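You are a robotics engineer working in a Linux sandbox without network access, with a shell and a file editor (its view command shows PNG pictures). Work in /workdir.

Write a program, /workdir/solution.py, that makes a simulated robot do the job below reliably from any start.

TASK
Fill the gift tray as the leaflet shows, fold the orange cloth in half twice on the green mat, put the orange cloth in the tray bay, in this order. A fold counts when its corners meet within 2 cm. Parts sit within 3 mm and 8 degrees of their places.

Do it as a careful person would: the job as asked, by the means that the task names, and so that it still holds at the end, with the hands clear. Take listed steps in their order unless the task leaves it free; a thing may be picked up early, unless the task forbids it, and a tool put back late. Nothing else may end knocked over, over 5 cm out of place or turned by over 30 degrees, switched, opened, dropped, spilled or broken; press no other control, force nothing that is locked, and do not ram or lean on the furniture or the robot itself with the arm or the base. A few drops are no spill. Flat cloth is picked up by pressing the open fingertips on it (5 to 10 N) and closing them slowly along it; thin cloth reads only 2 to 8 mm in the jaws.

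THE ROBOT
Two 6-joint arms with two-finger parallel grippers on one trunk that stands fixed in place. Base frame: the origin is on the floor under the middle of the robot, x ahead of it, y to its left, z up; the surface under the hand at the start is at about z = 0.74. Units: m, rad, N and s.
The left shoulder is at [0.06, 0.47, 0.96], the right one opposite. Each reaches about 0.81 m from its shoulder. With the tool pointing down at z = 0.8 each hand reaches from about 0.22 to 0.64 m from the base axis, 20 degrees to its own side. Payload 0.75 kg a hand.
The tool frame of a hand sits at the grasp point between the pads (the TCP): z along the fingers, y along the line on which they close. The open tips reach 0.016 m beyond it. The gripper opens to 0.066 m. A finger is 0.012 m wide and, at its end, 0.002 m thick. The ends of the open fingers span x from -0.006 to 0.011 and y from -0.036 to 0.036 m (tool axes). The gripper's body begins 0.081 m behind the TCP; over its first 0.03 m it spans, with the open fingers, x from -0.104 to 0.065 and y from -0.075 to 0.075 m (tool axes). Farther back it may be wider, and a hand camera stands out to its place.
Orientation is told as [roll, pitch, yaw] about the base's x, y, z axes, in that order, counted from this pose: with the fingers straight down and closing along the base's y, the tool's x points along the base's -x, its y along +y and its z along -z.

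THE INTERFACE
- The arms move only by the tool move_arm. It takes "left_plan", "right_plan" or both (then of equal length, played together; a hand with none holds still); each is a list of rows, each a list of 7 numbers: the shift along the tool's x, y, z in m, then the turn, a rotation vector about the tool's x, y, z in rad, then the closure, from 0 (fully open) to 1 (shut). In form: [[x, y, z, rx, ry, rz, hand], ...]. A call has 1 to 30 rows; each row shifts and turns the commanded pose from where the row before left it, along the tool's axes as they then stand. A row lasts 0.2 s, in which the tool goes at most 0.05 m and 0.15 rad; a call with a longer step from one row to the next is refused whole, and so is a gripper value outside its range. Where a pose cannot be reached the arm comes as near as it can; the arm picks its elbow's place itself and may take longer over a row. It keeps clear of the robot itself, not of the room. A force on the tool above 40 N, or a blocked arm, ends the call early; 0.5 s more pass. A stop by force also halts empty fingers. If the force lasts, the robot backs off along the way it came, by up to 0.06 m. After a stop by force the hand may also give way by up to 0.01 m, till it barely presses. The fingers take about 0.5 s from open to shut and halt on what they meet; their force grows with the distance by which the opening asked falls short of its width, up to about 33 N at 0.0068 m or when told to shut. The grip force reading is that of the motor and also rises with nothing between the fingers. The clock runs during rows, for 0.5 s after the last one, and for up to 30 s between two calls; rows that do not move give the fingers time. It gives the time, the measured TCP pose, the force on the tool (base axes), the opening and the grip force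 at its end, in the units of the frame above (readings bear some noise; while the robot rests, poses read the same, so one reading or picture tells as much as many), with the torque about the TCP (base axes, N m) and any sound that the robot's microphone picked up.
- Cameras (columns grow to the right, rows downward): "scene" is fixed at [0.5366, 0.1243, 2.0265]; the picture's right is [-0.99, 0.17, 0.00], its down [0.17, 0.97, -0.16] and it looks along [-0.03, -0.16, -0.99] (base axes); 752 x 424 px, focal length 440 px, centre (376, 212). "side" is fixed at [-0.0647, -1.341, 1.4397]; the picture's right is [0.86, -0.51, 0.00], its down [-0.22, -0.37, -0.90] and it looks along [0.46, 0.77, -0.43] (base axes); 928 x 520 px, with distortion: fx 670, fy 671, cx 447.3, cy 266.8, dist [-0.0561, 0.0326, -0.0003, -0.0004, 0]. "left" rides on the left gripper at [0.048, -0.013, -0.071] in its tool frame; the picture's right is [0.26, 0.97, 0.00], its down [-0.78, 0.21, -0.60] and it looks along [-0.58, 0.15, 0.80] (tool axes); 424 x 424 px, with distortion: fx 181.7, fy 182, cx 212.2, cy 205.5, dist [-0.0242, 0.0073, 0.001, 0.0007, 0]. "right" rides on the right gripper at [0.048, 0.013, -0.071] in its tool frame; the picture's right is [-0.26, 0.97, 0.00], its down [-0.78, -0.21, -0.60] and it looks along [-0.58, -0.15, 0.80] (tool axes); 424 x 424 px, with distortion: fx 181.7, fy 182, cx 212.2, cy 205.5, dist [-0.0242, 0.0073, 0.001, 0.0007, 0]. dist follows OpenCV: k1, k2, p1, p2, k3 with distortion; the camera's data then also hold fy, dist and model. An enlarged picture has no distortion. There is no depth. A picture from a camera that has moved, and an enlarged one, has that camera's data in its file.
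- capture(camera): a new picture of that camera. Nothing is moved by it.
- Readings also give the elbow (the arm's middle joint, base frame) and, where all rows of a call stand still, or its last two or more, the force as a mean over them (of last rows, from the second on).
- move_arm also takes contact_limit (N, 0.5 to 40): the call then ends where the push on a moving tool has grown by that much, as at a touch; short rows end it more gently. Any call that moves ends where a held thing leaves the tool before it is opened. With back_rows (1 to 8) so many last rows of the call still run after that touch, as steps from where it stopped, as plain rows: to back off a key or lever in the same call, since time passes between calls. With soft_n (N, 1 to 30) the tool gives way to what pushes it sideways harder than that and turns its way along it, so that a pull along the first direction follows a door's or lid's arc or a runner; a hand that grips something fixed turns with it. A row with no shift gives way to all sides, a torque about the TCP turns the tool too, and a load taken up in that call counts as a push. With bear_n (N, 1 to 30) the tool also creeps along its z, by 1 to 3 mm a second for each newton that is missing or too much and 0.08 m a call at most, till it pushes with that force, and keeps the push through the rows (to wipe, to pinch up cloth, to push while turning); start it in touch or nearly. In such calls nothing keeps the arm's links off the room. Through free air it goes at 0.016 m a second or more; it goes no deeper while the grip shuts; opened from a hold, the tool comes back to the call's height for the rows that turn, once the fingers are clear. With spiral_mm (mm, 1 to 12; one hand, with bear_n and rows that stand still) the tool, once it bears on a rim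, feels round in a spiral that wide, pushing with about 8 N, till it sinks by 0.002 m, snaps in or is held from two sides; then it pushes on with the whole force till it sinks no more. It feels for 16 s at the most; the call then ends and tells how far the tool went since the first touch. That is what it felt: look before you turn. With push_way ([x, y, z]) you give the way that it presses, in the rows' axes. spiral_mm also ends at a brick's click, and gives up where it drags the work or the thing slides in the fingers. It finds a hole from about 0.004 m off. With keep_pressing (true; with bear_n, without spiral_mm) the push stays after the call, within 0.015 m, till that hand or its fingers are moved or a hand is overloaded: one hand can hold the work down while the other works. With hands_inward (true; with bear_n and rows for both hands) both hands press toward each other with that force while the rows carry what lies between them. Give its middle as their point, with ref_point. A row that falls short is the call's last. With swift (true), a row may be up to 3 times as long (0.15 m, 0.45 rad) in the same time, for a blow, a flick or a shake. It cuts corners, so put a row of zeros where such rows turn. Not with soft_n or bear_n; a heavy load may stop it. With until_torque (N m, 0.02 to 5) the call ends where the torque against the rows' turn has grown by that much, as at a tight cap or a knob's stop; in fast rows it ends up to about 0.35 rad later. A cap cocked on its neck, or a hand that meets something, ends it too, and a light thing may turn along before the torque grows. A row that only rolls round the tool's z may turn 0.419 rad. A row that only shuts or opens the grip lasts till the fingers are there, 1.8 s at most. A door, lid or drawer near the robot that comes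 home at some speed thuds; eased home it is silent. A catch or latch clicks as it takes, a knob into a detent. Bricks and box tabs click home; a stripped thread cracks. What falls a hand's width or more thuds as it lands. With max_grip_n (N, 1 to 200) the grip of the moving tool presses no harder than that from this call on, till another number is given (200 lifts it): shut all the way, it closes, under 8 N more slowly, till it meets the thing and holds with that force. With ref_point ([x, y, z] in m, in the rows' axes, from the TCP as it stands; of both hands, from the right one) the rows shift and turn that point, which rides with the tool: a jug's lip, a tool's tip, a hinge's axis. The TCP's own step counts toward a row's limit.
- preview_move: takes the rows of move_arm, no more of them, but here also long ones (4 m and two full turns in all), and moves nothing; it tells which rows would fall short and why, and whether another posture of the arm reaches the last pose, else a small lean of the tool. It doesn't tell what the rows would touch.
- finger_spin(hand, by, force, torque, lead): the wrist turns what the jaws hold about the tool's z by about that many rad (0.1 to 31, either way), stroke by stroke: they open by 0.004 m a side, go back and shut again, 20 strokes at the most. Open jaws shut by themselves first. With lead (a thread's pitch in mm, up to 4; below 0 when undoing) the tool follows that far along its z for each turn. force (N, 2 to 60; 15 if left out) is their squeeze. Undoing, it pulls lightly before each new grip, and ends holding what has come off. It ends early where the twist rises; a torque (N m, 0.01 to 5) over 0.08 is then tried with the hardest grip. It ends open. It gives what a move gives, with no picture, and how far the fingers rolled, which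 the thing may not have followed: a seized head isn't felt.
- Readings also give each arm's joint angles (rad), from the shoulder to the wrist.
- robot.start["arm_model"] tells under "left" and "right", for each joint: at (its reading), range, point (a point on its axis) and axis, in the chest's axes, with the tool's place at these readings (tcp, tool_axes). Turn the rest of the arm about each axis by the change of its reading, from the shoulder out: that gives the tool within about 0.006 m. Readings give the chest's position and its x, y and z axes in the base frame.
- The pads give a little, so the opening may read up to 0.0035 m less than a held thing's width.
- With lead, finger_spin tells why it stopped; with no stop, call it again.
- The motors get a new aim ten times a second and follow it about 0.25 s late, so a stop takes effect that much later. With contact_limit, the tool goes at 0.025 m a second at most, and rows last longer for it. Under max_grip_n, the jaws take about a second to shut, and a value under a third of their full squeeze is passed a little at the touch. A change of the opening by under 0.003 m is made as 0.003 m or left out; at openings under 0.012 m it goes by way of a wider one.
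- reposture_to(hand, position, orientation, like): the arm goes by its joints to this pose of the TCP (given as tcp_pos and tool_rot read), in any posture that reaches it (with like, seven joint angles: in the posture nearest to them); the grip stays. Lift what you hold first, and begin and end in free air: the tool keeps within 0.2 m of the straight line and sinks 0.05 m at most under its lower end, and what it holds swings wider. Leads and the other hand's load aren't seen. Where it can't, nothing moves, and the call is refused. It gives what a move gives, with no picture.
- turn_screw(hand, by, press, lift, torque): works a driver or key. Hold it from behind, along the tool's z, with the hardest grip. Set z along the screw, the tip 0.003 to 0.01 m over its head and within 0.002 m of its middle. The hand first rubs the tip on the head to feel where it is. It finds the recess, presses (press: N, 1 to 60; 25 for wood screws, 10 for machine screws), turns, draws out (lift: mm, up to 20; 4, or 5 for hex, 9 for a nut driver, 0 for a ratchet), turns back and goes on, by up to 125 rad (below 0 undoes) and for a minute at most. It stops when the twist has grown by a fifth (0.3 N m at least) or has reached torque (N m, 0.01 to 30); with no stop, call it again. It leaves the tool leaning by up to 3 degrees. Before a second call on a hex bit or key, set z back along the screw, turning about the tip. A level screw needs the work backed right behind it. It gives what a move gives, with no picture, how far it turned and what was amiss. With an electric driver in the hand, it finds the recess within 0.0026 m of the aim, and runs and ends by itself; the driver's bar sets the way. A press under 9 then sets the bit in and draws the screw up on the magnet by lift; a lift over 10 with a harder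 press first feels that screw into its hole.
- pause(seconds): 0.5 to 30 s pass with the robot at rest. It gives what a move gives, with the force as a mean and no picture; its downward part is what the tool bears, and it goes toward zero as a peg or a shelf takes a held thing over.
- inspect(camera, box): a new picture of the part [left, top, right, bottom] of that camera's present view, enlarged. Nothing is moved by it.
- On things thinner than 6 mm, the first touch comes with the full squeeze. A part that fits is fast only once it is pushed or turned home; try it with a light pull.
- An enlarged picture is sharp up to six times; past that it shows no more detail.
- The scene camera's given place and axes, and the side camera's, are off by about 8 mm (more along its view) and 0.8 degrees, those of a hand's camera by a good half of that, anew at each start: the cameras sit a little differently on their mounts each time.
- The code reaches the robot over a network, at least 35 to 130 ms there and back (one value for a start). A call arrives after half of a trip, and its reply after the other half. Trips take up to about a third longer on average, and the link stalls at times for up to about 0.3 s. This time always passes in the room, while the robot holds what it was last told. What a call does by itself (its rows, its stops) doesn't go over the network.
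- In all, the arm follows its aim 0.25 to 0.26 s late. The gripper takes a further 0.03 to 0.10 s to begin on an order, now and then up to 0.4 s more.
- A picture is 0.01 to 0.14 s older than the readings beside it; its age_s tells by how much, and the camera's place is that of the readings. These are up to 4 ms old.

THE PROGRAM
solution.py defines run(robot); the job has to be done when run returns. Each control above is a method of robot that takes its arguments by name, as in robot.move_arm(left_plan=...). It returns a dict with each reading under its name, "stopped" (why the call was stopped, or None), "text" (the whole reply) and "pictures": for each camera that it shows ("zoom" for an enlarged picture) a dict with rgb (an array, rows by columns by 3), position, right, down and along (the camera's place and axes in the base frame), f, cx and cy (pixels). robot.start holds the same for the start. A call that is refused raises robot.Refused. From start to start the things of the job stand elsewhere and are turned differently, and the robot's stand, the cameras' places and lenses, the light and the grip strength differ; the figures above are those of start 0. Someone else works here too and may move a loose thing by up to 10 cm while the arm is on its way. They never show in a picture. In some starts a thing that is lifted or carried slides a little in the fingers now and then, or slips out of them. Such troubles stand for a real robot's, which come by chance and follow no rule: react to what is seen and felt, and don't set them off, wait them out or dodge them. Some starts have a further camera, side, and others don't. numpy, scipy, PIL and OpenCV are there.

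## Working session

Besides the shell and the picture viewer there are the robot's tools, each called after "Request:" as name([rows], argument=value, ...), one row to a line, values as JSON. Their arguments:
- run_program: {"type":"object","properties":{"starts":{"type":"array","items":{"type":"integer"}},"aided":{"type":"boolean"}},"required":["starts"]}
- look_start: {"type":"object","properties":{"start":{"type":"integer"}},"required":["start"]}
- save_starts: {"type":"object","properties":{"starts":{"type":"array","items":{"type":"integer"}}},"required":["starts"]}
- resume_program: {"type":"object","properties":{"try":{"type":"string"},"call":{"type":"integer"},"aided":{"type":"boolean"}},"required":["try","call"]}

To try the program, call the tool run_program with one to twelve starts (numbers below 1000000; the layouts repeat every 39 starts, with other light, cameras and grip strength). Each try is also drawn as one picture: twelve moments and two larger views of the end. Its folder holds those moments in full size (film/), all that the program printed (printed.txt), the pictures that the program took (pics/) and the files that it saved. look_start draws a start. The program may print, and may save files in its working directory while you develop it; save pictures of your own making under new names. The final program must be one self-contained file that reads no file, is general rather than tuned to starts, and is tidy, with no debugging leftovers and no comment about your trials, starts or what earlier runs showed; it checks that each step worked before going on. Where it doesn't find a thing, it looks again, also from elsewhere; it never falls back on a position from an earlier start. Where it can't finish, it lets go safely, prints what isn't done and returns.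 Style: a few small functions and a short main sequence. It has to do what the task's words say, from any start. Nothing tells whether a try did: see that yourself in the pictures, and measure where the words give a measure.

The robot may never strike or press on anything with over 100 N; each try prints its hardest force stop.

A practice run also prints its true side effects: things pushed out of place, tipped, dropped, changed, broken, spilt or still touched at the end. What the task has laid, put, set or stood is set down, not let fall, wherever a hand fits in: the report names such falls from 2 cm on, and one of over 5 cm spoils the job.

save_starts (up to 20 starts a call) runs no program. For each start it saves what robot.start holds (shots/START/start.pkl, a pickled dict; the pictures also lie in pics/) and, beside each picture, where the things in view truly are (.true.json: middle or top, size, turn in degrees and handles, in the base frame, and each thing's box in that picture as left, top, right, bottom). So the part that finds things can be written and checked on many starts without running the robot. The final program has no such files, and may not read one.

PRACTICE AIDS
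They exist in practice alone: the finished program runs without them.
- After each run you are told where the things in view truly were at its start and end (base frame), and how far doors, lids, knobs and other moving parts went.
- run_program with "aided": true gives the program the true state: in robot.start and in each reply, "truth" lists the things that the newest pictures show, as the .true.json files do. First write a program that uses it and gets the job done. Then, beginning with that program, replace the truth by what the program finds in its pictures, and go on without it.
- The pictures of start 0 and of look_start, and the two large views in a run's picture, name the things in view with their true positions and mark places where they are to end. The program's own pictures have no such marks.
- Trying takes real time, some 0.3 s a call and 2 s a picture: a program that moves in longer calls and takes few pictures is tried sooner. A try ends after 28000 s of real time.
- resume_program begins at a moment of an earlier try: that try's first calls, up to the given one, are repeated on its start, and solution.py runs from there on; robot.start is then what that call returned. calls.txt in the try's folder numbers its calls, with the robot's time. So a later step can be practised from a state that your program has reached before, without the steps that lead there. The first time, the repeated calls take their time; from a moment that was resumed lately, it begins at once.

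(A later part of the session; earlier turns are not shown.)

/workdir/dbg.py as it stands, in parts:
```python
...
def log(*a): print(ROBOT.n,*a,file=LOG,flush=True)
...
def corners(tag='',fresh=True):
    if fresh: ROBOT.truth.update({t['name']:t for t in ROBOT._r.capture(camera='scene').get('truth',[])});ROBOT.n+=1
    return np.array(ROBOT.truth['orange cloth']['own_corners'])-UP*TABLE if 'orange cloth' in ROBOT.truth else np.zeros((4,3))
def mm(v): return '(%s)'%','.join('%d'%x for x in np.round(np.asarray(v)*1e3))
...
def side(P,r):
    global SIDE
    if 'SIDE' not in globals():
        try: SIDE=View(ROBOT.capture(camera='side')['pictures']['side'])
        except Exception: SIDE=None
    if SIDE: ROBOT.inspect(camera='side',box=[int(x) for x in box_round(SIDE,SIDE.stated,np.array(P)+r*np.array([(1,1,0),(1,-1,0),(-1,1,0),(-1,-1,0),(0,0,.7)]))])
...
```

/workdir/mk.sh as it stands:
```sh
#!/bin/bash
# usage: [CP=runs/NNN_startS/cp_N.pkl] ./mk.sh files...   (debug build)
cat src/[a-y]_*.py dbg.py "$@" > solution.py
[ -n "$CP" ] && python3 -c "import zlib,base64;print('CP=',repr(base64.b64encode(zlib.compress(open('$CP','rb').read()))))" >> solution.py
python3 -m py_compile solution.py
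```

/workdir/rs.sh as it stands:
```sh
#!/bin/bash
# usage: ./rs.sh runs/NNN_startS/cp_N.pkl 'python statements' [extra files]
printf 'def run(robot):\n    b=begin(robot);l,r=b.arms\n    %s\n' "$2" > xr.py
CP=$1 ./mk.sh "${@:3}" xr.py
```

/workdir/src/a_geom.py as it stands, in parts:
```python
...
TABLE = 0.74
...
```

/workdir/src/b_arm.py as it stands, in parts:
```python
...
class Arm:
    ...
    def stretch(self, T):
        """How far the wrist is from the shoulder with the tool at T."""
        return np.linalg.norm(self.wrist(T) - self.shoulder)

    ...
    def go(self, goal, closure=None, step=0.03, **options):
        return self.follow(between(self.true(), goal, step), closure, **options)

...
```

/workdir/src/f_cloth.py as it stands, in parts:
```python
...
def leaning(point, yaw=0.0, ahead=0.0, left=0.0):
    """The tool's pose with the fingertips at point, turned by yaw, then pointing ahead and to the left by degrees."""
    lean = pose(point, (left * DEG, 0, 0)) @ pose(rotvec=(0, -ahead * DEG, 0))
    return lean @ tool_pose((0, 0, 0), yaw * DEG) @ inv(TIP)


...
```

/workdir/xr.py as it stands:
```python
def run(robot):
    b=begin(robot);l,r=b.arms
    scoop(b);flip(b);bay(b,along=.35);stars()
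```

```bash
cd /workdir && ls runs/138_start37/cp* runs/138_start21/cp*; cat >> v1.py <<'E'
def sl(b,ways,pics=()):
    r=b.right
    for i,(x,y,h,yaw,ah,lf) in enumerate(ways):
        T=leaning((x,y,TABLE+h),yaw,ah,lf)@b.awry;r.go(T,step=.012);C=corners()
        log('*',(x,y,h,yaw,ah,lf),'%.3f'%r.stretch(T),'K',mm(C[2]),mm(C[1]-C[2]),'J',mm(C[3][:2]))
        if i in pics: side([(x-.06,y,TABLE+.03)],.09)
E
./rs.sh runs/138_start37/cp_54.pkl 'sl(b,[(.44,-.07,.03,90,-10,0),(.44,-.09,.05,90,-15,0),(.44,-.1,.07,90,-15,0),(.44,-.1,.07,90,-15,-10),(.44,-.1,.07,90,-15,10),(.44,-.1,.07,90,-30,10),(.44,-.1,.07,90,-40,20),(.44,-.1,.09,90,-40,20),(.44,-.1,.07,110,-15,0),(.44,-.1,.07,70,-15,0),(.44,-.1,.07,90,0,0)],(2,3,5,7));stars()' v1.py; grep -n "" runs/138_start37/calls.txt | sed -n '50,62p' | cut -c1-80
```

```text
runs/138_start21/cp_54.pkl
runs/138_start21/cp_8.pkl
runs/138_start37/cp_54.pkl
runs/138_start37/cp_8.pkl
50:50 58.4 s move_arm
51:51 64.5 s move_arm
52:52 65.5 s move_arm
53:53 69.5 s move_arm
54:54 69.6 s capture
55:55 72.0 s move_arm
56:56 72.1 s capture
57:57 73.1 s move_arm
58:58 73.2 s capture
59:59 74.2 s move_arm
60:60 74.2 s capture
61:61 75.5 s move_arm
62:62 75.5 s capture
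```

```bash
cd /workdir; ls; wc -l src/*.py; cat src/f_cloth.py
```

```text
__pycache__
an1.py
an2.py
an3.py
base.py
dbg.py
dev.py
fit1.py
fit2.py
fs.py
last.py
lg.sh
mk.sh
mk2.sh
off.py
old
pics
rs.sh
runs
sh.py
shots
solution.py
sp.py
src
stack.py
start0
t1.py
tmp
tools_sheet.py
v1.py
vv.py
w1.py
w2.py
w3.py
w4.py
w5.py
w6.py
w7.py
w8.py
w9.py
x1.py
x10r.py
x11r.py
x12r.py
x13r.py
x14r.py
x15r.py
x16r.py
x17r.py
x18.py
x18r.py
x19r.py
x2.py
x20.py
x20r.py
x21.py
x21r.py
x22.py
x23.py
x24.py
x25.py
x26.py
x27.py
x28.py
x29.py
x2r.py
x3r.py
x4r.py
x5r.py
x6r.py
x7r.py
x8.py
x8r.py
x9r.py
xbase.py
xr.py
y1.py
y2.py
y3.py
y4.py
y5.py
y6.py
y7.py
y8.py
y9.py
z1.py
z2.py
z3.py
z4.py
z5.py
z6.py
  467 src/a_geom.py
  218 src/b_arm.py
  100 src/c_chart.py
  100 src/d_bench.py
  216 src/e_parts.py
  329 src/f_cloth.py
 1430 total


# ---------------------------------------------------------------- seeing the cloth

# Corners and edge middles, from the near left corner round by the right: the edge middles are odd.
RING = np.array([(-1, 1), (-1, 0), (-1, -1), (0, -1), (1, -1), (1, 0), (1, 1), (0, 1)])


def find_cloth(bench):
    """The cloth's outline on the mat, from above."""
    view, chart = bench.from_above((0.15, -0.25), (0.8, 0.55), 0.002)
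    free = bench.on_mat(chart.points, 0.005) & (bench.beyond_tray(chart.points) > 0.015)
    points = chart.largest(is_warm(chart.rgb) & free, 0.03, 0.01)
    if len(points) < 2000:
        raise Trouble("the cloth was not found on the mat")
    x, y, yaw, *half = rectangle_round(points)
    sheet = Sheet(bench.belief, (x, y, yaw), RING * half, [0.004, 0.004, 0.02], 0.006)
    fit = Fit(bench.belief, view, bench.overhead, [*sheet.hems, bench.tray, bench.mat], [bench.tray])
    fit.keep()
    cv2.imwrite('fit%03d.jpg' % ROBOT.n, draw(view, fit))  #D
    return sheet


def frame(sheet, belief):
    """The middle of the sheet's corners, its yaw, and its axes ahead and to the left."""
    corners = sheet.points(belief)[::2]
    ahead = unit(corners[2:].sum(0) - corners[:2].sum(0))
    return corners.mean(0), np.arctan2(ahead[1], ahead[0]), ahead, np.cross(UP, ahead)


def corner_from_above(bench, guess, way, reach=0.05):
    """The cloth's corner near guess that points this way, seen from above on the level of guess."""
    _, chart = bench.from_above(guess[:2] - reach, guess[:2] + reach, 0.0007, guess[2])
    points = chart.largest(is_warm(chart.rgb) & (bench.beyond_tray(chart.points) > 0.005), 0.002)
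    if len(points) < 300:
        raise Trouble("a corner of the cloth was not found")
    return points[np.argmax(points @ way)]


def tip_from_above(bench, arm):
    """Where the overhead camera shows the ends of the shut fingers, which lie on the cloth."""
    tip, way = arm.tip(), unit(arm.true()[:3, 2] * (1, 1, 0))
    _, chart = bench.from_above(tip[:2] - 0.03, tip[:2] + 0.03, 0.0005, tip[2])
    red, green = chart.rgb[..., 0], chart.rgb[..., 1]
    points = chart.largest((red < 95) & (green < 1.2 * red + 4) & ~is_vivid(chart.rgb), 0.003)
    end = points[points @ way > (points @ way).max(initial=0) - 0.004]
    seen = end.mean(0) + 0.002 * way if len(end) else tip
    log('+ tip seen', mm(seen - tip))  #D
    return seen if np.linalg.norm(seen - tip) < 0.015 else tip


def outmost(bench, arm, guess, way):
    """The cloth's corner that points this way, as the hand's camera shows it on the level of guess, or None."""
    chart = Chart(arm.look(), arm.pose(bench.belief), guess - 0.07, guess + 0.07, 0.001, guess[2])
    points = chart.largest(is_warm(chart.rgb) & (bench.beyond_tray(chart.points) > 0.002), 0.003)
    if len(points) > 150:
        corner = points[np.argmax(points @ way)]
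        if chart.seen[np.linalg.norm(chart.points - corner, axis=-1) < 0.005].all() and abs(corner - guess).max() < 0.06:
            return corner


def meeting(rays, guess):
    """The point nearest to the rays, each an eye and a point that it sees."""
    across = [np.eye(3) - np.outer(unit(point - eye), unit(point - eye)) for eye, point in rays]
    return np.linalg.solve(sum(across) + 0.01 * np.eye(3), sum(A @ p for A, (_, p) in zip(across, rays)) + 0.01 * guess)


# ---------------------------------------------------------------- the first fold

# Laying the hanging cloth down: how far the hands have come, their height, and their lean ahead in degrees.
LAYING = [(0, 0.146, -20), (0.03, 0.13, -20), (0.075, 0.113, -20), (0.125, 0.085, -15), (0.175, 0.035, -10),
          (0.205, 0.006, 0)]
CREASE_AT = np.array([0.445, 0.145, 0])


def leaning(point, yaw=0.0, ahead=0.0, left=0.0):
    """The tool's pose with the fingertips at point, turned by yaw, then pointing ahead and to the left by degrees."""
    lean = pose(point, (left * DEG, 0, 0)) @ pose(rotvec=(0, -ahead * DEG, 0))
    return lean @ tool_pose((0, 0, 0), yaw * DEG) @ inv(TIP)


def reaching(arm, point, yaw, heading=None, ahead=0.0, most=0.58):
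    """The pose nearest to this one in which the arm reaches point, by leaning along heading or from the shoulder."""
    heading = np.arctan2(*(point - arm.shoulder)[1::-1]) if heading is None else heading
    for tilt in np.arange(45) * DEG:
        T = pose(point, tilt * np.array([np.sin(heading), -np.cos(heading), 0])) @ leaning((0, 0, 0), yaw / DEG, ahead)
        if arm.stretch(T) < most:
            break
    return T


def raised(goals, height):
    return {arm: shifted(goal, UP * height) for arm, goal in goals.items()}


def has_cloth(*arms):
    return all(0.0007 < arm.opening < 0.009 for arm in arms)


def let_go(bench, *arms):
    work_jaws(arms, 0.02, 1)
    bench.park(*arms)


def hover(bench, goals, sheet, opening):
    """Brings the hands over the poses that goals() gives. Tells whether they see the sheet where it was."""
    together(raised(goals(), 0.09), closure=1 - opening / JAWS, step=0.04)
    return all(len(set(bench.sight(arm, sheet.hems)) & set(sheet.hems)) < 3 for arm in goals())


def press_and_close(goals, opening, force, rows):
    together(raised(goals, 0.012), step=0.015)
    together(raised(goals, 0.002), step=0.004)
    play({arm: arm.still([arm.closure] * 3) for arm in goals}, bear_n=force)
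    work_jaws(goals, opening, rows, bear_n=force)


def crease(bench):
    """Gathers a crease across the middle of the cloth, so that both hands can take it by its ends."""
    arm, sheet = bench.left, find_cloth(bench)

    def middle():
        centre, yaw, _, left = frame(sheet, bench.belief)
        return {arm: reaching(arm, centre + 0.02 * left, yaw - 90 * DEG, yaw - 90 * DEG)}

    arm.go(tool_pose(frame(sheet, bench.belief)[0] + (-0.1, 0.17, 0.2), -30 * DEG), step=0.045)
    bench.sight(arm, sheet.hems)
    in_place = hover(bench, middle, sheet, 0.05)
    log('+ flat', in_place, *[mm(d[:2]) for d in sheet.points(bench.belief)[::2] - corners()])  #D
    if in_place:
        press_and_close(middle(), 0.008, 4, 6)
        together(raised(middle(), 0.012), step=0.005)
        work_jaws([arm], 0.03, 2)
    bench.park(arm)
    return in_place


def take_by_crease(bench):
    """Pinches the middles of the left and right edges. Gives how much cloth lies between the hands, and how the
    right hand had to turn from its usual hold to reach."""
    sheet = find_cloth(bench)

    def ends():
        points, (_, yaw, ahead, left) = sheet.points(bench.belief), frame(sheet, bench.belief)
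        spots = [points[i] + ahead * (ahead @ ((points[i - 1] + points[(i + 1) % 8]) / 2 - points[i])) + inward * left
                 for i, inward in ((7, -0.022), (3, 0.022))]
        return {bench.left: reaching(bench.left, spots[0], yaw - 90 * DEG, yaw - 90 * DEG),
                bench.right: tip_pose(spots[1], yaw + 90 * DEG, 28 * DEG) @ awry}

    for share in np.linspace(0, 1, 11):
        awry = inv(tip_pose((0, 0, 0), 0, 28 * DEG)) @ tip_pose((0, 0, 0), -28 * DEG * share, (28 + 10 * share) * DEG)
        if bench.right.stretch(ends()[bench.right]) < 0.585:
            break
    if hover(bench, ends, sheet, 0.042):
        log('+ creased', share, *[mm(d[:2]) for d in sheet.points(bench.belief)[::2] - corners()])  #D
        press_and_close(ends(), 0, 2, 8)
        if max(arm.opening for arm in bench.arms) > 0.006:
            work_jaws(bench.arms, 0, 4, bear_n=2)
        if has_cloth(*bench.arms):
            points, left = sheet.points(bench.belief), frame(sheet, bench.belief)[3]
            return CLOTH - (points[7] - bench.left.tip()) @ left - (bench.right.tip() - points[3]) @ left, awry
    log('* no pinch', [a.opening for a in bench.arms])  #D
    let_go(bench, *bench.arms)


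def lay_down(bench, span, awry):
    """Lifts the cloth by its crease and lays it down doubled, the crease on its far side. The right hand holds on."""
    way = bench.left.tip() - bench.right.tip()
    start, yaw = (bench.left.tip() + bench.right.tip()) / 2, np.arctan2(-way[0], way[1])

    def hands(centre, height, ahead=0.0, yaw=0.0):
        centre, half = np.r_[centre[:2], TABLE + height], (span / 2 - 0.002) * np.array([-np.sin(yaw), np.cos(yaw), 0])
        return {bench.left: reaching(bench.left, centre + half, yaw - 90 * DEG, None, ahead),
                bench.right: reaching(bench.right, centre - half, yaw + 90 * DEG, None, ahead) @ awry}

    back = CREASE_AT - (LAYING[-1][0], 0, 0)
    together(hands(start, 0.06, 0, yaw), hands((start + back) / 2, 0.19, 0, yaw), hands(back, 0.19, -20), step=0.02)
    together(*[hands(back + (s, 0, 0), height, ahead) for s, height, ahead in LAYING], step=0.012)
    if not has_cloth(*bench.arms):
        raise Trouble("the cloth slipped from the fingers")
    let_go(bench, bench.left)
    pairs(bench, 'FOLD1 %.3f' % span)  #D


# ---------------------------------------------------------------- the second fold

def headed(point, heading, roll, pitch):
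    return pose(point, UP * heading * DEG) @ leaning((0, 0, 0), roll, pitch)


def tip_up(bench, awry):
    """The right hand tips its end of the cloth up, and the left one comes round. Gives about where the corner is."""
    bench.right.go(leaning((0.455, -0.06, TABLE + 0.09), 100, 7, -10) @ awry, step=0.012)
    together(*[{bench.left: headed((0.3, y, 0.96), -10, roll, pitch)} for y, roll, pitch in
               ((0.35, -80, 0), (0.25, -145, 0), (0.12, -205, 15), (0.02, -235, 30))], step=0.045)
    return bench.right.tip() + (-0.1, -0.065, -0.068)


def scoop(bench, corner, opening=0.046):
    """The left hand slides a finger under the raised corner and takes both its layers. Tells whether it has them."""
    left, rays = bench.left, []

    def low_finger(*shift, opening=opening):
        return headed(corner + shift, -10, 102, 46) @ pose((0, -opening / 2, 0))

    for arm, place in ((bench.right, None), (left, (-0.03, 0.05, 0.06)), (left, (-0.03, 0.01, 0.02))):
        if place:
            arm.go(low_finger(*place), 1 - opening / JAWS, step=0.025)
        bench.sight(arm)
        point = outmost(bench, arm, corner, (-1, -1, 0))
        if point is not None:
            rays.append((arm.pose(bench.belief)[:3, 3], point))
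            corner = meeting(rays, corner)
    C = corners() + UP * TABLE  #D
    log('+ tri', len(rays), mm(corner - C[2]), 'C2', mm(C[2] - UP * TABLE), 'C1', mm(C[1] - C[2]))  #D
    inside, low = np.array([0.017, 0.008, 0]), UP * max(-0.016, TABLE + 0.003 - corner[2])
    together(*[{left: low_finger(*inside + low + (x, 0, 0))} for x in (-0.035, 0)], step=0.008)
    shares = np.r_[np.linspace(0.1, 1, 10), 1, 1]
    left.follow([low_finger(*inside + low * (1 - t) + UP * 0.008 * t, opening=opening * (1 - t)) for t in shares],
                1 - opening * (1 - shares) / JAWS)
    ear(bench, 'shut'); side([corner + (.02, 0, 0)], .05)  #D
    if not has_cloth(left):
        left.go(low_finger(-0.03, 0.01, 0.02), 1 - opening / JAWS, step=0.01)
    return has_cloth(left)


def flap(corner, heading, grip, angle):
    """The left hand's pose with the cloth's right half turned up by angle. The half rolls over as a cone."""
    rise, apex = max(np.sin(angle * DEG), 0), pose((0.03, 0.003 - CLOTH / 2, 0))
    hinge = pose(rotvec=-UP * 35 * DEG * rise ** (0.7 if angle < 90 else 2))[:3, 0]
    flat = leaning((grip[0], grip[1] + 0.006 - CLOTH, 0), 90, 90 - 46 * np.cos(angle * DEG))
    slack = 0.012 * rise * np.cross(hinge, UP) + UP * 0.016 * abs(np.cos(angle * DEG))
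    return pose(corner, UP * heading) @ shifted(apex @ pose(rotvec=-hinge * angle * DEG) @ inv(apex) @ flat, slack)


def turn_over(bench, awry):
    """The right hand lets go. The left one turns the right half over and brings its corner onto the lower one."""
    left, right = bench.arms
    together({left: headed((0.345, -0.135, TABLE + 0.03), -10, 102, 46),
              right: leaning((0.472, -0.122, TABLE + 0.02), 93, 3) @ awry}, step=0.01)
    let_go(bench, right)
    held = corner_from_above(bench, left.tip() + (-0.01, -0.01, 0.005), (-0.6, -1, 0))
    corner = corner_from_above(bench, np.r_[held[:2] + (0, 0.32), TABLE], (-1, 1, 0), 0.09)
    heading = np.arctan2(*(corner - held)[1::-1]) - 90 * DEG
    grip = carry(pose(rotvec=-UP * heading), tip_from_above(bench, left) - held)
    C = corners(); log('+ alone grip', mm(grip), 'hd %.1f' % (heading / DEG), 'K', mm(held - C[2] - UP * TABLE), mm(C[1] - C[2]), 'J', mm((corner - C[3])[:2]), mm(C[0] - C[3]), 'len %.3f' % np.linalg.norm(corner - held))  #D
    left.follow(between(left.true(), flap(corner, heading, grip, 20), 0.01)
                + [flap(corner, heading, grip, angle) for angle in range(23, 96, 3)])
    again = corner_from_above(bench, corner, (-1, 1, 0))
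    corner = again if np.linalg.norm(again - corner) < 0.02 else corner
    C = corners(); log('+ J', mm((again - C[3])[:2]), mm(C[0] - C[3]), mm(C[3]))  #D
    left.follow([flap(corner, heading, grip, angle) for angle in [*range(98, 171, 3), 172, 173, 173]])
    miss = tip_from_above(bench, left) - left.tip()
    left.go(shifted(flap(corner, heading, grip, 180), (0.006, 0.011, -0.004) - miss), step=0.005)
    four(bench, 'turned'); side([left.tip() + (.03, -.03, 0)], .07)  #D
    if not has_cloth(left):
        raise Trouble("the cloth slipped from the fingers")


def slide_out(bench):
    """The left hand opens and draws its lower finger out from under the corner."""
    left, T = bench.left, bench.left.true()
    back = -0.028 * unit(T[:3, 2] * (1, 1, 0))
    work_jaws([left], 0.012, 1)
    together({left: shifted(T, back + UP * 0.004)}, {left: shifted(T, back + UP * 0.04)}, step=0.01)
    together({left: shifted(T, UP * 0.15)}, {left: headed((0.3, 0.3, 0.96), 0, -90, 0)}, step=0.04)
    bench.park(left)
    four(bench, 'FOLD2'); bench.from_above((.24, -.04), (.56, .26), .01)  #D


def attempt(what, step, *arguments):
    """Repeats a step till it tells that it worked, and gives what it told."""
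    for _ in range(4):
        if result := step(*arguments):
            return result
    raise Trouble(what)


def fold_cloth(bench):
    attempt("the cloth was not where it had been seen", crease, bench)
    span, awry = attempt("the cloth could not be picked up", take_by_crease, bench)
    lay_down(bench, span, awry)
    bench.awry = awry; cp(bench, 'fold1')  #D
    attempt("the doubled cloth's corner could not be taken", scoop, bench, tip_up(bench, awry))
    turn_over(bench, awry)
    slide_out(bench)
    cp(bench, 'fold2')  #D


# ---------------------------------------------------------------- into the bay

def take_by_fold(bench, along=0.4, opening=0.05):
    """The right hand pins the cloth behind its last fold and gathers the fold against that finger. Gives the way
    from the fingers to the cloth's middle."""
    arm, sheet = bench.right, find_cloth(bench)
    points = sheet.points(bench.belief)
    pin = np.r_[points[2, 0] + along * (points[4, 0] - points[2, 0]), points[3, 1:]] + (0, 0.035, 0)
    T = reaching(arm, pin, 0, 0, 5, 0.588)
    log('+ fold', mm(pin), np.round(stance(T)[3:] / DEG))  #D

    def jaws(width, height=-0.002):
        return shifted(T, (0, -width / 2, height))

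    arm.go(jaws(opening, 0.1), 1 - opening / JAWS, step=0.04)
    bench.sight(arm)
    arm.follow(between(arm.true(), jaws(opening, 0.02), 0.015) + between(jaws(opening, 0.02), jaws(opening), 0.004))
    widths = np.r_[np.linspace(opening, 0, 12)[1:], 0, 0]
    arm.follow([jaws(width) for width in widths], 1 - widths / JAWS)
    four(bench, 'shut')  #D
    if has_cloth(arm):
        return [frame(sheet, bench.belief)[0] - pin]
    let_go(bench, arm)


def draw_into_bay(bench, middle):
    """Draws the folded cloth over the tray's rim and lets go of it in the bay."""
    arm = bench.right
    x, y, _ = carry(bench.where(bench.tray), (BAY_X + 0.012 - middle[0], TRAY_Y, 0))
    way = [(x, y + 0.01, 0.038), (x, y - 0.09, 0.038), (x, y - 0.15, 0.02), (x, y - 0.175, 0.011)]
    together({arm: shifted(arm.true(), (0, -0.02, 0.027))}, *[{arm: leaning(UP * TABLE + p, 0, 10)} for p in way], step=0.012)
    four(bench, 'drag')  #D
    work_jaws([arm], 0.024, 1)
    arm.go(shifted(arm.true(), UP * 0.05), step=0.01)
    bench.park(arm)
    four(bench, 'BAY'); x, y = bench.belief['tray'][:2]; bench.from_above((x - .16, y - .13), (x + .16, y + .13), .01)  #D


def stow_cloth(bench):
    draw_into_bay(bench, *attempt("the folded cloth could not be picked up", take_by_fold, bench))
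```

```bash
cd /workdir; cat dbg.py v1.py y9.py t1.py mk.sh rs.sh lg.sh
```

```text
import pickle,time
np.set_printoptions(suppress=True,linewidth=200)
NAMES={'incense stand':'stand','blue powder jar':'blue jar','brass bell':'bell','green powder jar':'green jar','brass candlestick':'candlestick','white candle':'candle','stubby incense stick':'stick'}
def draw(view,fit,scale=1):
    im=cv2.resize(view.rgb[:,:,::-1],None,fx=scale,fy=scale,interpolation=cv2.INTER_CUBIC)
    ok=getattr(fit,'on_edge',np.zeros(len(fit.outline.pixels),bool))
    for u,o in zip(fit.outline.pixels,ok): cv2.circle(im,tuple(((u*scale-.5)*16).astype(int)),12,(255,255,0) if o else (255,0,255),-1,cv2.LINE_AA,4)
    return im
class Counted:
    def __init__(s,robot,start=None,n=0): s._r=robot;s.start=start or robot.start;s.n=n;s.Refused=robot.Refused;s.truth={t['name']:t for t in robot.start.get('truth',[])}
    def __getattr__(s,k):
        if k.startswith('__'): raise AttributeError(k)
        f=getattr(s._r,k)
        def g(**kw):
            s.n+=1;r=f(**kw);s.truth.update({t['name']:t for t in r.get('truth',[])})
            if r.get('stopped'): log('STOP',r['stopped'][:70],mm(r['left_tcp_pos']),mm(r['right_tcp_pos']))
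            if k=='move_arm' and not r.get('stopped') and any(w in r['text'] for w in('short','could not','reach')): log('STOP? ',' | '.join(l for l in r['text'].split('\n') if any(w in l for w in('short','could not','reach')))[:330])
            return r
        return g
    def __getstate__(s): return dict(n=s.n)
    def __setstate__(s,d): s.__dict__.update(d)
LOG=open('log.txt','w');ROBOT=None
def log(*a): print(ROBOT.n,*a,file=LOG,flush=True)
def nm(b): return 'h%d'%b.index if hasattr(b,'index') else getattr(b,'name',None) or (b.keys[0] if b.keys else 'fing')
_sight=Bench.sight
def sight(s,arm,*a,**k):
    before=arm.true();out=_sight(s,arm,*a,**k);v,F=s.last;d=six(inv(before)@arm.true());s.last=None
    cv2.imwrite('fit%03d.jpg'%ROBOT.n,draw(v,F,1.5))
    log('sight',arm.side[0],' '.join('%s%.1f(%d)'%(nm(b)[:7],F.support[b],F.counts[b]) for b in F.support if F.counts[b]),'d',(d[:3]*1e3).round(1),(d[3:]/DEG).round(1),'tip',(arm.tip()*1e3).round(1),'AMISS '+str([nm(b) for b in out]) if out else '')
    return out
Bench.sight=sight
def cp(bench,tag=''):
    """state for a resumed try"""
    import copy
    first=bench.overhead.first;slim=copy.copy(first);slim.rgb=slim.smooth=None;bench.overhead.first=slim
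    reps=[a.__dict__.pop('reply',None) for a in bench.arms]
    import io
    class P(pickle.Pickler):
        def persistent_id(s,o): return o.__name__ if isinstance(o,type) and o.__name__ in globals() and globals()[o.__name__] is o and o.__module__==Bench.__module__ else None
        def reducer_override(s,o):
            if type(o).__module__==Bench.__module__ and not isinstance(o,type):
                return (type(o).__new__ if False else __import__('copyreg')._reconstructor,(type(o),dict if isinstance(o,dict) else object,{} if isinstance(o,dict) else None),dict(n=o.n) if isinstance(o,Counted) else o.__dict__,None,iter(o.items()) if isinstance(o,dict) else None)
            return NotImplemented
    with open('cp_%d.pkl'%ROBOT.n,'wb') as f: P(f).dump(bench)
    bench.overhead.first=first;log('checkpoint',tag)
    for a,r in zip(bench.arms,reps): a.reply=r
def begin(robot):
    global ROBOT
    if 'CP' not in globals():
        ROBOT=Counted(robot);return Bench(ROBOT)
    import base64,zlib,io
    class U(pickle.Unpickler):
        def persistent_load(s,k): return globals()[k]
    bench=U(io.BytesIO(zlib.decompress(base64.b64decode(CP)))).load();ROBOT=bench.robot
    ROBOT.__init__(robot,n=ROBOT.n);return bench

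def corners(tag='',fresh=True):
    if fresh: ROBOT.truth.update({t['name']:t for t in ROBOT._r.capture(camera='scene').get('truth',[])});ROBOT.n+=1
    return np.array(ROBOT.truth['orange cloth']['own_corners'])-UP*TABLE if 'orange cloth' in ROBOT.truth else np.zeros((4,3))
def mm(v): return '(%s)'%','.join('%d'%x for x in np.round(np.asarray(v)*1e3))
def pairs(b,tag):
    C=corners();log('*',tag,'right',mm((C[1]+C[2])/2),mm(C[1]-C[2]),'left',mm((C[0]+C[3])/2),mm(C[0]-C[3]),'w',[a.opening for a in b.arms]);return C
def four(b,tag):
    C=corners();log('*' if tag.isupper() else '+',tag,'C3',mm(C[3]),*[mm(C[i]-C[3]) for i in(0,1,2)],'max %d'%(1e3*max(np.linalg.norm(p-q) for p in C for q in C)),'open',ROBOT.truth.get('orange cloth',{}).get('lies_open'),'w',[a.opening for a in b.arms]);return C
def side(P,r):
    global SIDE
    if 'SIDE' not in globals():
        try: SIDE=View(ROBOT.capture(camera='side')['pictures']['side'])
        except Exception: SIDE=None
    if SIDE: ROBOT.inspect(camera='side',box=[int(x) for x in box_round(SIDE,SIDE.stated,np.array(P)+r*np.array([(1,1,0),(1,-1,0),(-1,1,0),(-1,-1,0),(0,0,.7)]))])
def stars(show=True):
    LOG.flush();show and print(''.join(l[:(340 if 'STOP?' in l else 150)].rstrip()+'\n' for l in open('log.txt') if 'STOP' in l or 'again' in l or '*' in l),end='')
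_rows=Arm.rows
def rows_checked(a,path,closures):
    q=a.q;low=9;far=0
    for T in path: q=a.solve(T,q);low=min(low,q[4]);far=max(far,a.stretch(T))
    if low<15*DEG or abs(q[[3,5]]).max()>165*DEG or far>REACH+.012: log('WRIST',a.side,round(low/DEG),round(far,3),np.round(q/DEG))
    return _rows(a,path,closures)
Arm.rows=rows_checked

RN={v:k for k,v in NAMES.items()}
def true_off(b,part,base=None):
    T=ROBOT.truth
    if RN[part.name] not in T: return ''
    t=T[RN[part.name]];tr=T['red-lined gift tray'];w=part.name if part.name in WELLS else SOCKETS[part.name][0]
    home=carry(pose(tr['centre'],UP*(tr['yaw']+90)*DEG),(WELL_X,WELLS[w][0],0))
    z=t['foot_top_z'][0]-TABLE-WELL_FLOOR-(0 if part.name in WELLS else SOCKETS[part.name][1])
    return 'T%s%d'%(mm(np.r_[(np.array(t['centre'])-home)[:2],z]),t['tilt'])
def tray_state(b):
    corners();log('*','tray',*[n[:5]+true_off(b,p)[1:] for n,p in b.parts.items()])

def ear(b,tag):
    C=corners()+UP*TABLE;t=b.left.tip();log('+',tag,'tip',mm(t-UP*TABLE),'C1',mm(C[1]-t),'C2',mm(C[2]-t),'C3',mm(C[3][:2]),'C0',mm(C[0]-C[3]),[a.opening for a in b.arms])
def d12(b,tag):
    C=corners();log('*',tag,'tip',mm(b.right.tip()-UP*TABLE),'C2',mm(C[2]),'C1-C2',mm(C[1]-C[2]),'C3',mm(C[3][:2]),'C0-C3',mm(C[0]-C[3]))
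def sailtest(b,ways):
    r=b.right;e=r.tip()*(1,1,0)+UP*TABLE;log('*',np.round(stance(r.true())[3:]/DEG))
    for x,y,z,ahead in ways:
        T=reaching(r,e+(x,y,z),90*DEG,90*DEG,ahead);r.go(T,step=.012);d12(b,str(np.round(stance(T)[3:]/DEG)));side([e+(-.09,0,.03)],.09)
def hang(b,ways,r0=.13):
    r=b.right
    for x,y,z,yaw,ahead,left in ways:
        T=leaning((x,y,TABLE+z),yaw,ahead,left);r.go(T,step=.012);d12(b,'%d %.2f'%(yaw,r.stretch(T)));side([(.39,y+.06,TABLE+.04)],r0)
def headed(p,heading,roll,pitch): return pose(p,UP*heading*DEG)@leaning((0,0,0),roll,pitch)
def swing(b,ways):
    r=b.right
    together(*[{r:leaning((x,y,TABLE+z),yaw,ahead,left)} for x,y,z,yaw,ahead,left in ways],step=.015)
    d12(b,'%d %.2f'%(ways[-1][3],r.stretch(r.true())));side([(.39,ways[-1][1]+.04,TABLE+.05)],.12)
def peekl(b,heading):
    l=b.left;K=corners()[2]+UP*TABLE;u=np.array([np.cos(heading*DEG),np.sin(heading*DEG),0])
    for back,up in((.08,.05),(.03,.02)):
        l.go(headed(K-back*u+UP*up,heading,195,45),0,step=.04);l.look()
    l.go(headed(K-.1*u+UP*.08,heading,195,45),step=.04)
def t2(b):
    l=b.left
    together(*[{l:headed((.33,y,.96),h,r,p)} for y,h,r,p in((.35,-30,-65,0),(.28,-55,-110,20),(.2,-55,-165,35))],closure=0,step=.045)
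    swing(b,[(.44,-.06,.06,90,0,-5),(.435,-.11,.11,85,0,-12),(.42,-.14,.16,55,0,0),(.41,-.14,.18,15,0,0)])
    swing(b,[(.41,-.125,.18,-20,0,0)])
    swing(b,[(.41,-.11,.175,-45,0,0)]);peekl(b,-50)
    swing(b,[(.42,-.10,.17,-70,0,0)]);peekl(b,-65)
    swing(b,[(.43,-.09,.16,-90,0,0)])
def sw(b,ways,pics=True):
    r=b.right
    together(*[{r:leaning((x,y,TABLE+z),yaw,ahead,left)} for x,y,z,yaw,ahead,left in ways],step=.015)
    C=corners();log('*',ways[-1][3],'R',mm(r.tip()-UP*TABLE),'C2',mm(C[2]),'12',mm(C[1]-C[2]),'C3',mm(C[3][:2]),'03',mm(C[0]-C[3]),'%.2f q5 %d'%(r.stretch(r.true()),r.q[4]/DEG))
    if pics: side([(.36,ways[-1][1]/2+.01,TABLE+.04)],.12)
def t3(b):
    r=b.right;log('*',np.round(stance(r.true())[3:]/DEG),mm(r.tip()))
    sw(b,[(.41,-.06,.06,90,0,-5),(.39,-.11,.11,85,0,-12),(.37,-.14,.16,55,0,0),(.36,-.14,.18,15,0,0)])
    sw(b,[(.36,-.125,.18,-20,0,0),(.36,-.11,.175,-45,0,0),(.37,-.10,.17,-70,0,0)])
    sw(b,[(.385,-.08,.155,-90,0,5)])
    sw(b,[(.40,-.05,.13,-90,0,15)])
    sw(b,[(.42,-.02,.10,-90,0,20)])
    sw(b,[(.435,.005,.06,-90,5,22)])
    sw(b,[(.44,.02,.02,-90,10,24)])
    work_jaws([r],.016,1);b.park(r);four(b,'F2');b.from_above((.22,-.17),(.52,.14),.01)
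def t4(b):
    sw(b,[(.455,-.02,.045,90,0,0),(.465,-.055,.075,90,5,-5)])
    sw(b,[(.47,-.08,.095,90,7,-10)])
    sw(b,[(.47,-.09,.12,90,7,-10)])
    sw(b,[(.47,-.10,.14,90,7,-10)])
    sw(b,[(.47,-.10,.14,70,7,-10)])
    sw(b,[(.47,-.10,.14,50,7,-10)])
    sw(b,[(.47,-.10,.14,50,20,-10)])
    b.from_above((.22,-.2),(.52,.3),.01)
def flap0(J,heading,th,skew=35,apex=.03,kink=46,grip=(.012,.01),bulge=.025):
    """left tool pose: J near-left lower corner, flap turned by th degrees"""
    th=th*DEG;phi=-skew*DEG*np.sin(th)**.7 if 0<th<np.pi else 0
    u=np.array([np.cos(phi),np.sin(phi),0]);A=np.array([apex,-.167,0])
    hinge=pose(A,-u*th)@pose(-A)
    k=kink*np.cos(th)
    T=hinge@leaning((grip[0],-.334+grip[1],0),0,90-k)@pose((TIP[:3,3]),(0,0,-np.pi/2))@inv(TIP)
    T=shifted(T,bulge*np.sin(th)*np.cross(u,UP)+UP*.016*abs(np.cos(th)))
    return pose(np.r_[J[:2],TABLE],UP*heading*DEG)@T
def conical(b,skew=35,**k):
    l,r=b.arms
    together({l:headed((.345,-.095,TABLE+.03),-5,102,46),r:leaning((.47,-.075,TABLE+.02),95,3,0)},step=.01)
    work_jaws([r],.02,1);r.go(shifted(r.true(),UP*.05),step=.015);b.park(r)
    ear(b,'alone');side([(.4,-.03,TABLE+.02)],.14)
    near,far=lower_corners(b);ahead=unit(far-near);hd=np.arctan2(ahead[1],ahead[0])/DEG
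    log('* hd',hd,mm(stance(flap(near,hd,15,skew,**k))[:3]))
    l.go(flap(near,hd,20,skew,**k),step=.01)
    for a,c in((20,60),(60,95),(95,125),(125,155),(155,180)):
        l.follow([flap(near,hd,t,skew,**k) for t in np.linspace(a,c,int((c-a)/3))[1:]])
        ear(b,'th %d'%c);side([(.4,.06,TABLE+.04)],.15)
    b.from_above((.24,-.1),(.56,.26),.01)
def close(b,arm,r=.04):
    v=View(ROBOT.start['pictures'][arm.side]);arm.look(box_round(v,arm.pose(b.belief),arm.tip()+r*np.array([(1,1,0),(1,-1,0),(-1,1,0),(-1,-1,0),(0,0,1),(0,0,-1)])))
def injaw(b,tag):
    C=corners()+UP*TABLE;T=b.left.true()@TIP;d=T[:3,:3].T@(C[1]-C[2]);log('*',tag,'C1-C2 tool',mm(d),'C2',mm(carry(inv(T),C[2])),'C3',mm(C[3][:2]),b.left.opening)
def alone(b):
    l,r=b.arms
    together({l:headed((.345,-.105,TABLE+.03),-5,102,46),r:leaning((.47,-.085,TABLE+.02),95,3,0)},step=.01)
    work_jaws([r],.02,1);r.go(shifted(r.true(),UP*.05),step=.015);b.park(r)
    b.J=lower_corners(b);cp(b,'alone')
def cone(b,skew=35,pics=True,**k):
    l,r=b.arms
    near,far=b.J;ahead=unit(far-near);hd=np.arctan2(ahead[1],ahead[0])/DEG
    injaw(b,'0');pics and l.look()
    l.go(flap(near,hd,20,skew,**k),step=.01)
    for a,c in((20,60),(60,95),(95,125),(125,155),(155,180)):
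        l.follow([flap(near,hd,t,skew,**k) for t in np.linspace(a,c,int((c-a)/3))[1:]])
        injaw(b,'th %d'%c);pics and l.look()
    side([l.tip()],.04);b.from_above(l.tip()[:2]-.05,l.tip()[:2]+.05,.01)
def sl(b,ways,pics=()):
    r=b.right
    for i,(x,y,h,yaw,ah,lf) in enumerate(ways):
        T=leaning((x,y,TABLE+h),yaw,ah,lf)@b.awry;r.go(T,step=.012);C=corners()
        log('*',(x,y,h,yaw,ah,lf),'%.3f'%r.stretch(T),'K',mm(C[2]),mm(C[1]-C[2]),'J',mm(C[3][:2]))
        if i in pics: side([(x-.06,y,TABLE+.03)],.09)
def run(robot):
    b=begin(robot);b.park(*b.arms);b.survey()
    x,y=b.belief['tray'][:2]
    for p,yaw,tilt in(((.32,y,.93),0,10),((.38,y+.17,.9),60,0)):
        b.right.go(tool_pose(p,yaw*DEG,tilt*DEG),step=.045);b.sight(b.right)
    try:
        for name in ORDER: cp(b,name);set_part(b,b.parts[name])
        b.park(b.right);cp(b,'filled');fold_cloth(b);stow_cloth(b)
    except Trouble as e: print(e)
    tray_state(b);stars()
_pc=press_and_close
def press_and_close(goals,opening,force,rows):
    b=BENCH;sh=SHEET[-1]
    def rel(tag):
        C=corners();P=sh.points(b.belief);_,_,ah,le=frame(sh,b.belief);out=[]
        for a in goals:
            i=(0,6) if a is b.left else (2,4);j=(0,3) if a is b.left else (1,2)
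            mid=P[list(i)].mean(0) if len(goals)>1 else P[::2].mean(0)
            out+=[a.side[0],'%.1f'%(1e3*(a.tip()-mid)@ah),'z%.0f'%(1e3*(a.tip()[2]-TABLE)),'roll %.1f'%(np.arcsin(a.true()[2,1])/DEG),'w%.0f'%(1e3*a.opening),'C',*['%.0f'%(1e3*(C[k]-C0[k])@ah) for k in j]]
        log('*',tag,*out)
    C0=corners()
    together(raised(goals, 0.012), step=0.015);rel('low')
    import copy;keep=copy.deepcopy((dict(b.belief),b.belief.cov))
    for a in goals: b.sight(a,sh.hems)
    rel('seen')
    together(raised(goals, 0.002), step=0.004)
    play({arm: arm.still([arm.closure] * 3) for arm in goals}, bear_n=force);rel('press')
    for a in goals: a.look()
    work_jaws(goals, opening, rows, bear_n=force);rel('shut')
    for a in goals: a.look()
SHEET=[];_fc=find_cloth
def find_cloth(b): SHEET.append(_fc(b));return SHEET[-1]
def sails(b,awry):
    for h,lf in((.09,-10),(.105,-10),(.105,-20),(.12,-20)):
        T=leaning((.455,-.06,TABLE+h),100,7,lf)@awry;b.right.go(T,step=.012);C=corners();log('* sail',h,lf,'%.3f'%b.right.stretch(T),mm(C[2]),mm(C[1]-C[2]))
def run(robot):
    global BENCH
    BENCH=b=begin(robot);b.park(*b.arms);b.survey()
    x,y=b.belief['tray'][:2]
    for p,yaw,tilt in(((.32,y,.93),0,10),((.38,y+.17,.9),60,0)):
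        b.right.go(tool_pose(p,yaw*DEG,tilt*DEG),step=.045);b.sight(b.right)
    b.park(b.right);cp(b,'filled')
    crease(b);span,awry=attempt('',take_by_crease,b);lay_down(b,span,awry);b.awry=awry;cp(b,'fold1');sails(b,awry)
    stars(False)
#!/bin/bash
# usage: [CP=runs/NNN_startS/cp_N.pkl] ./mk.sh files...   (debug build)
cat src/[a-y]_*.py dbg.py "$@" > solution.py
[ -n "$CP" ] && python3 -c "import zlib,base64;print('CP=',repr(base64.b64encode(zlib.compress(open('$CP','rb').read()))))" >> solution.py
python3 -m py_compile solution.py
#!/bin/bash
# usage: ./rs.sh runs/NNN_startS/cp_N.pkl 'python statements' [extra files]
printf 'def run(robot):\n    b=begin(robot);l,r=b.arms\n    %s\n' "$2" > xr.py
CP=$1 ./mk.sh "${@:3}" xr.py
#!/bin/bash
# lg.sh START|- FROM TO
d=$(ls -d runs/*_start${1/-/*} | tail -1); awk -v a=$2 -v b=$3 '$1>=a && $1<=b' $d/log.txt | cut -c1-${4:-220}
```

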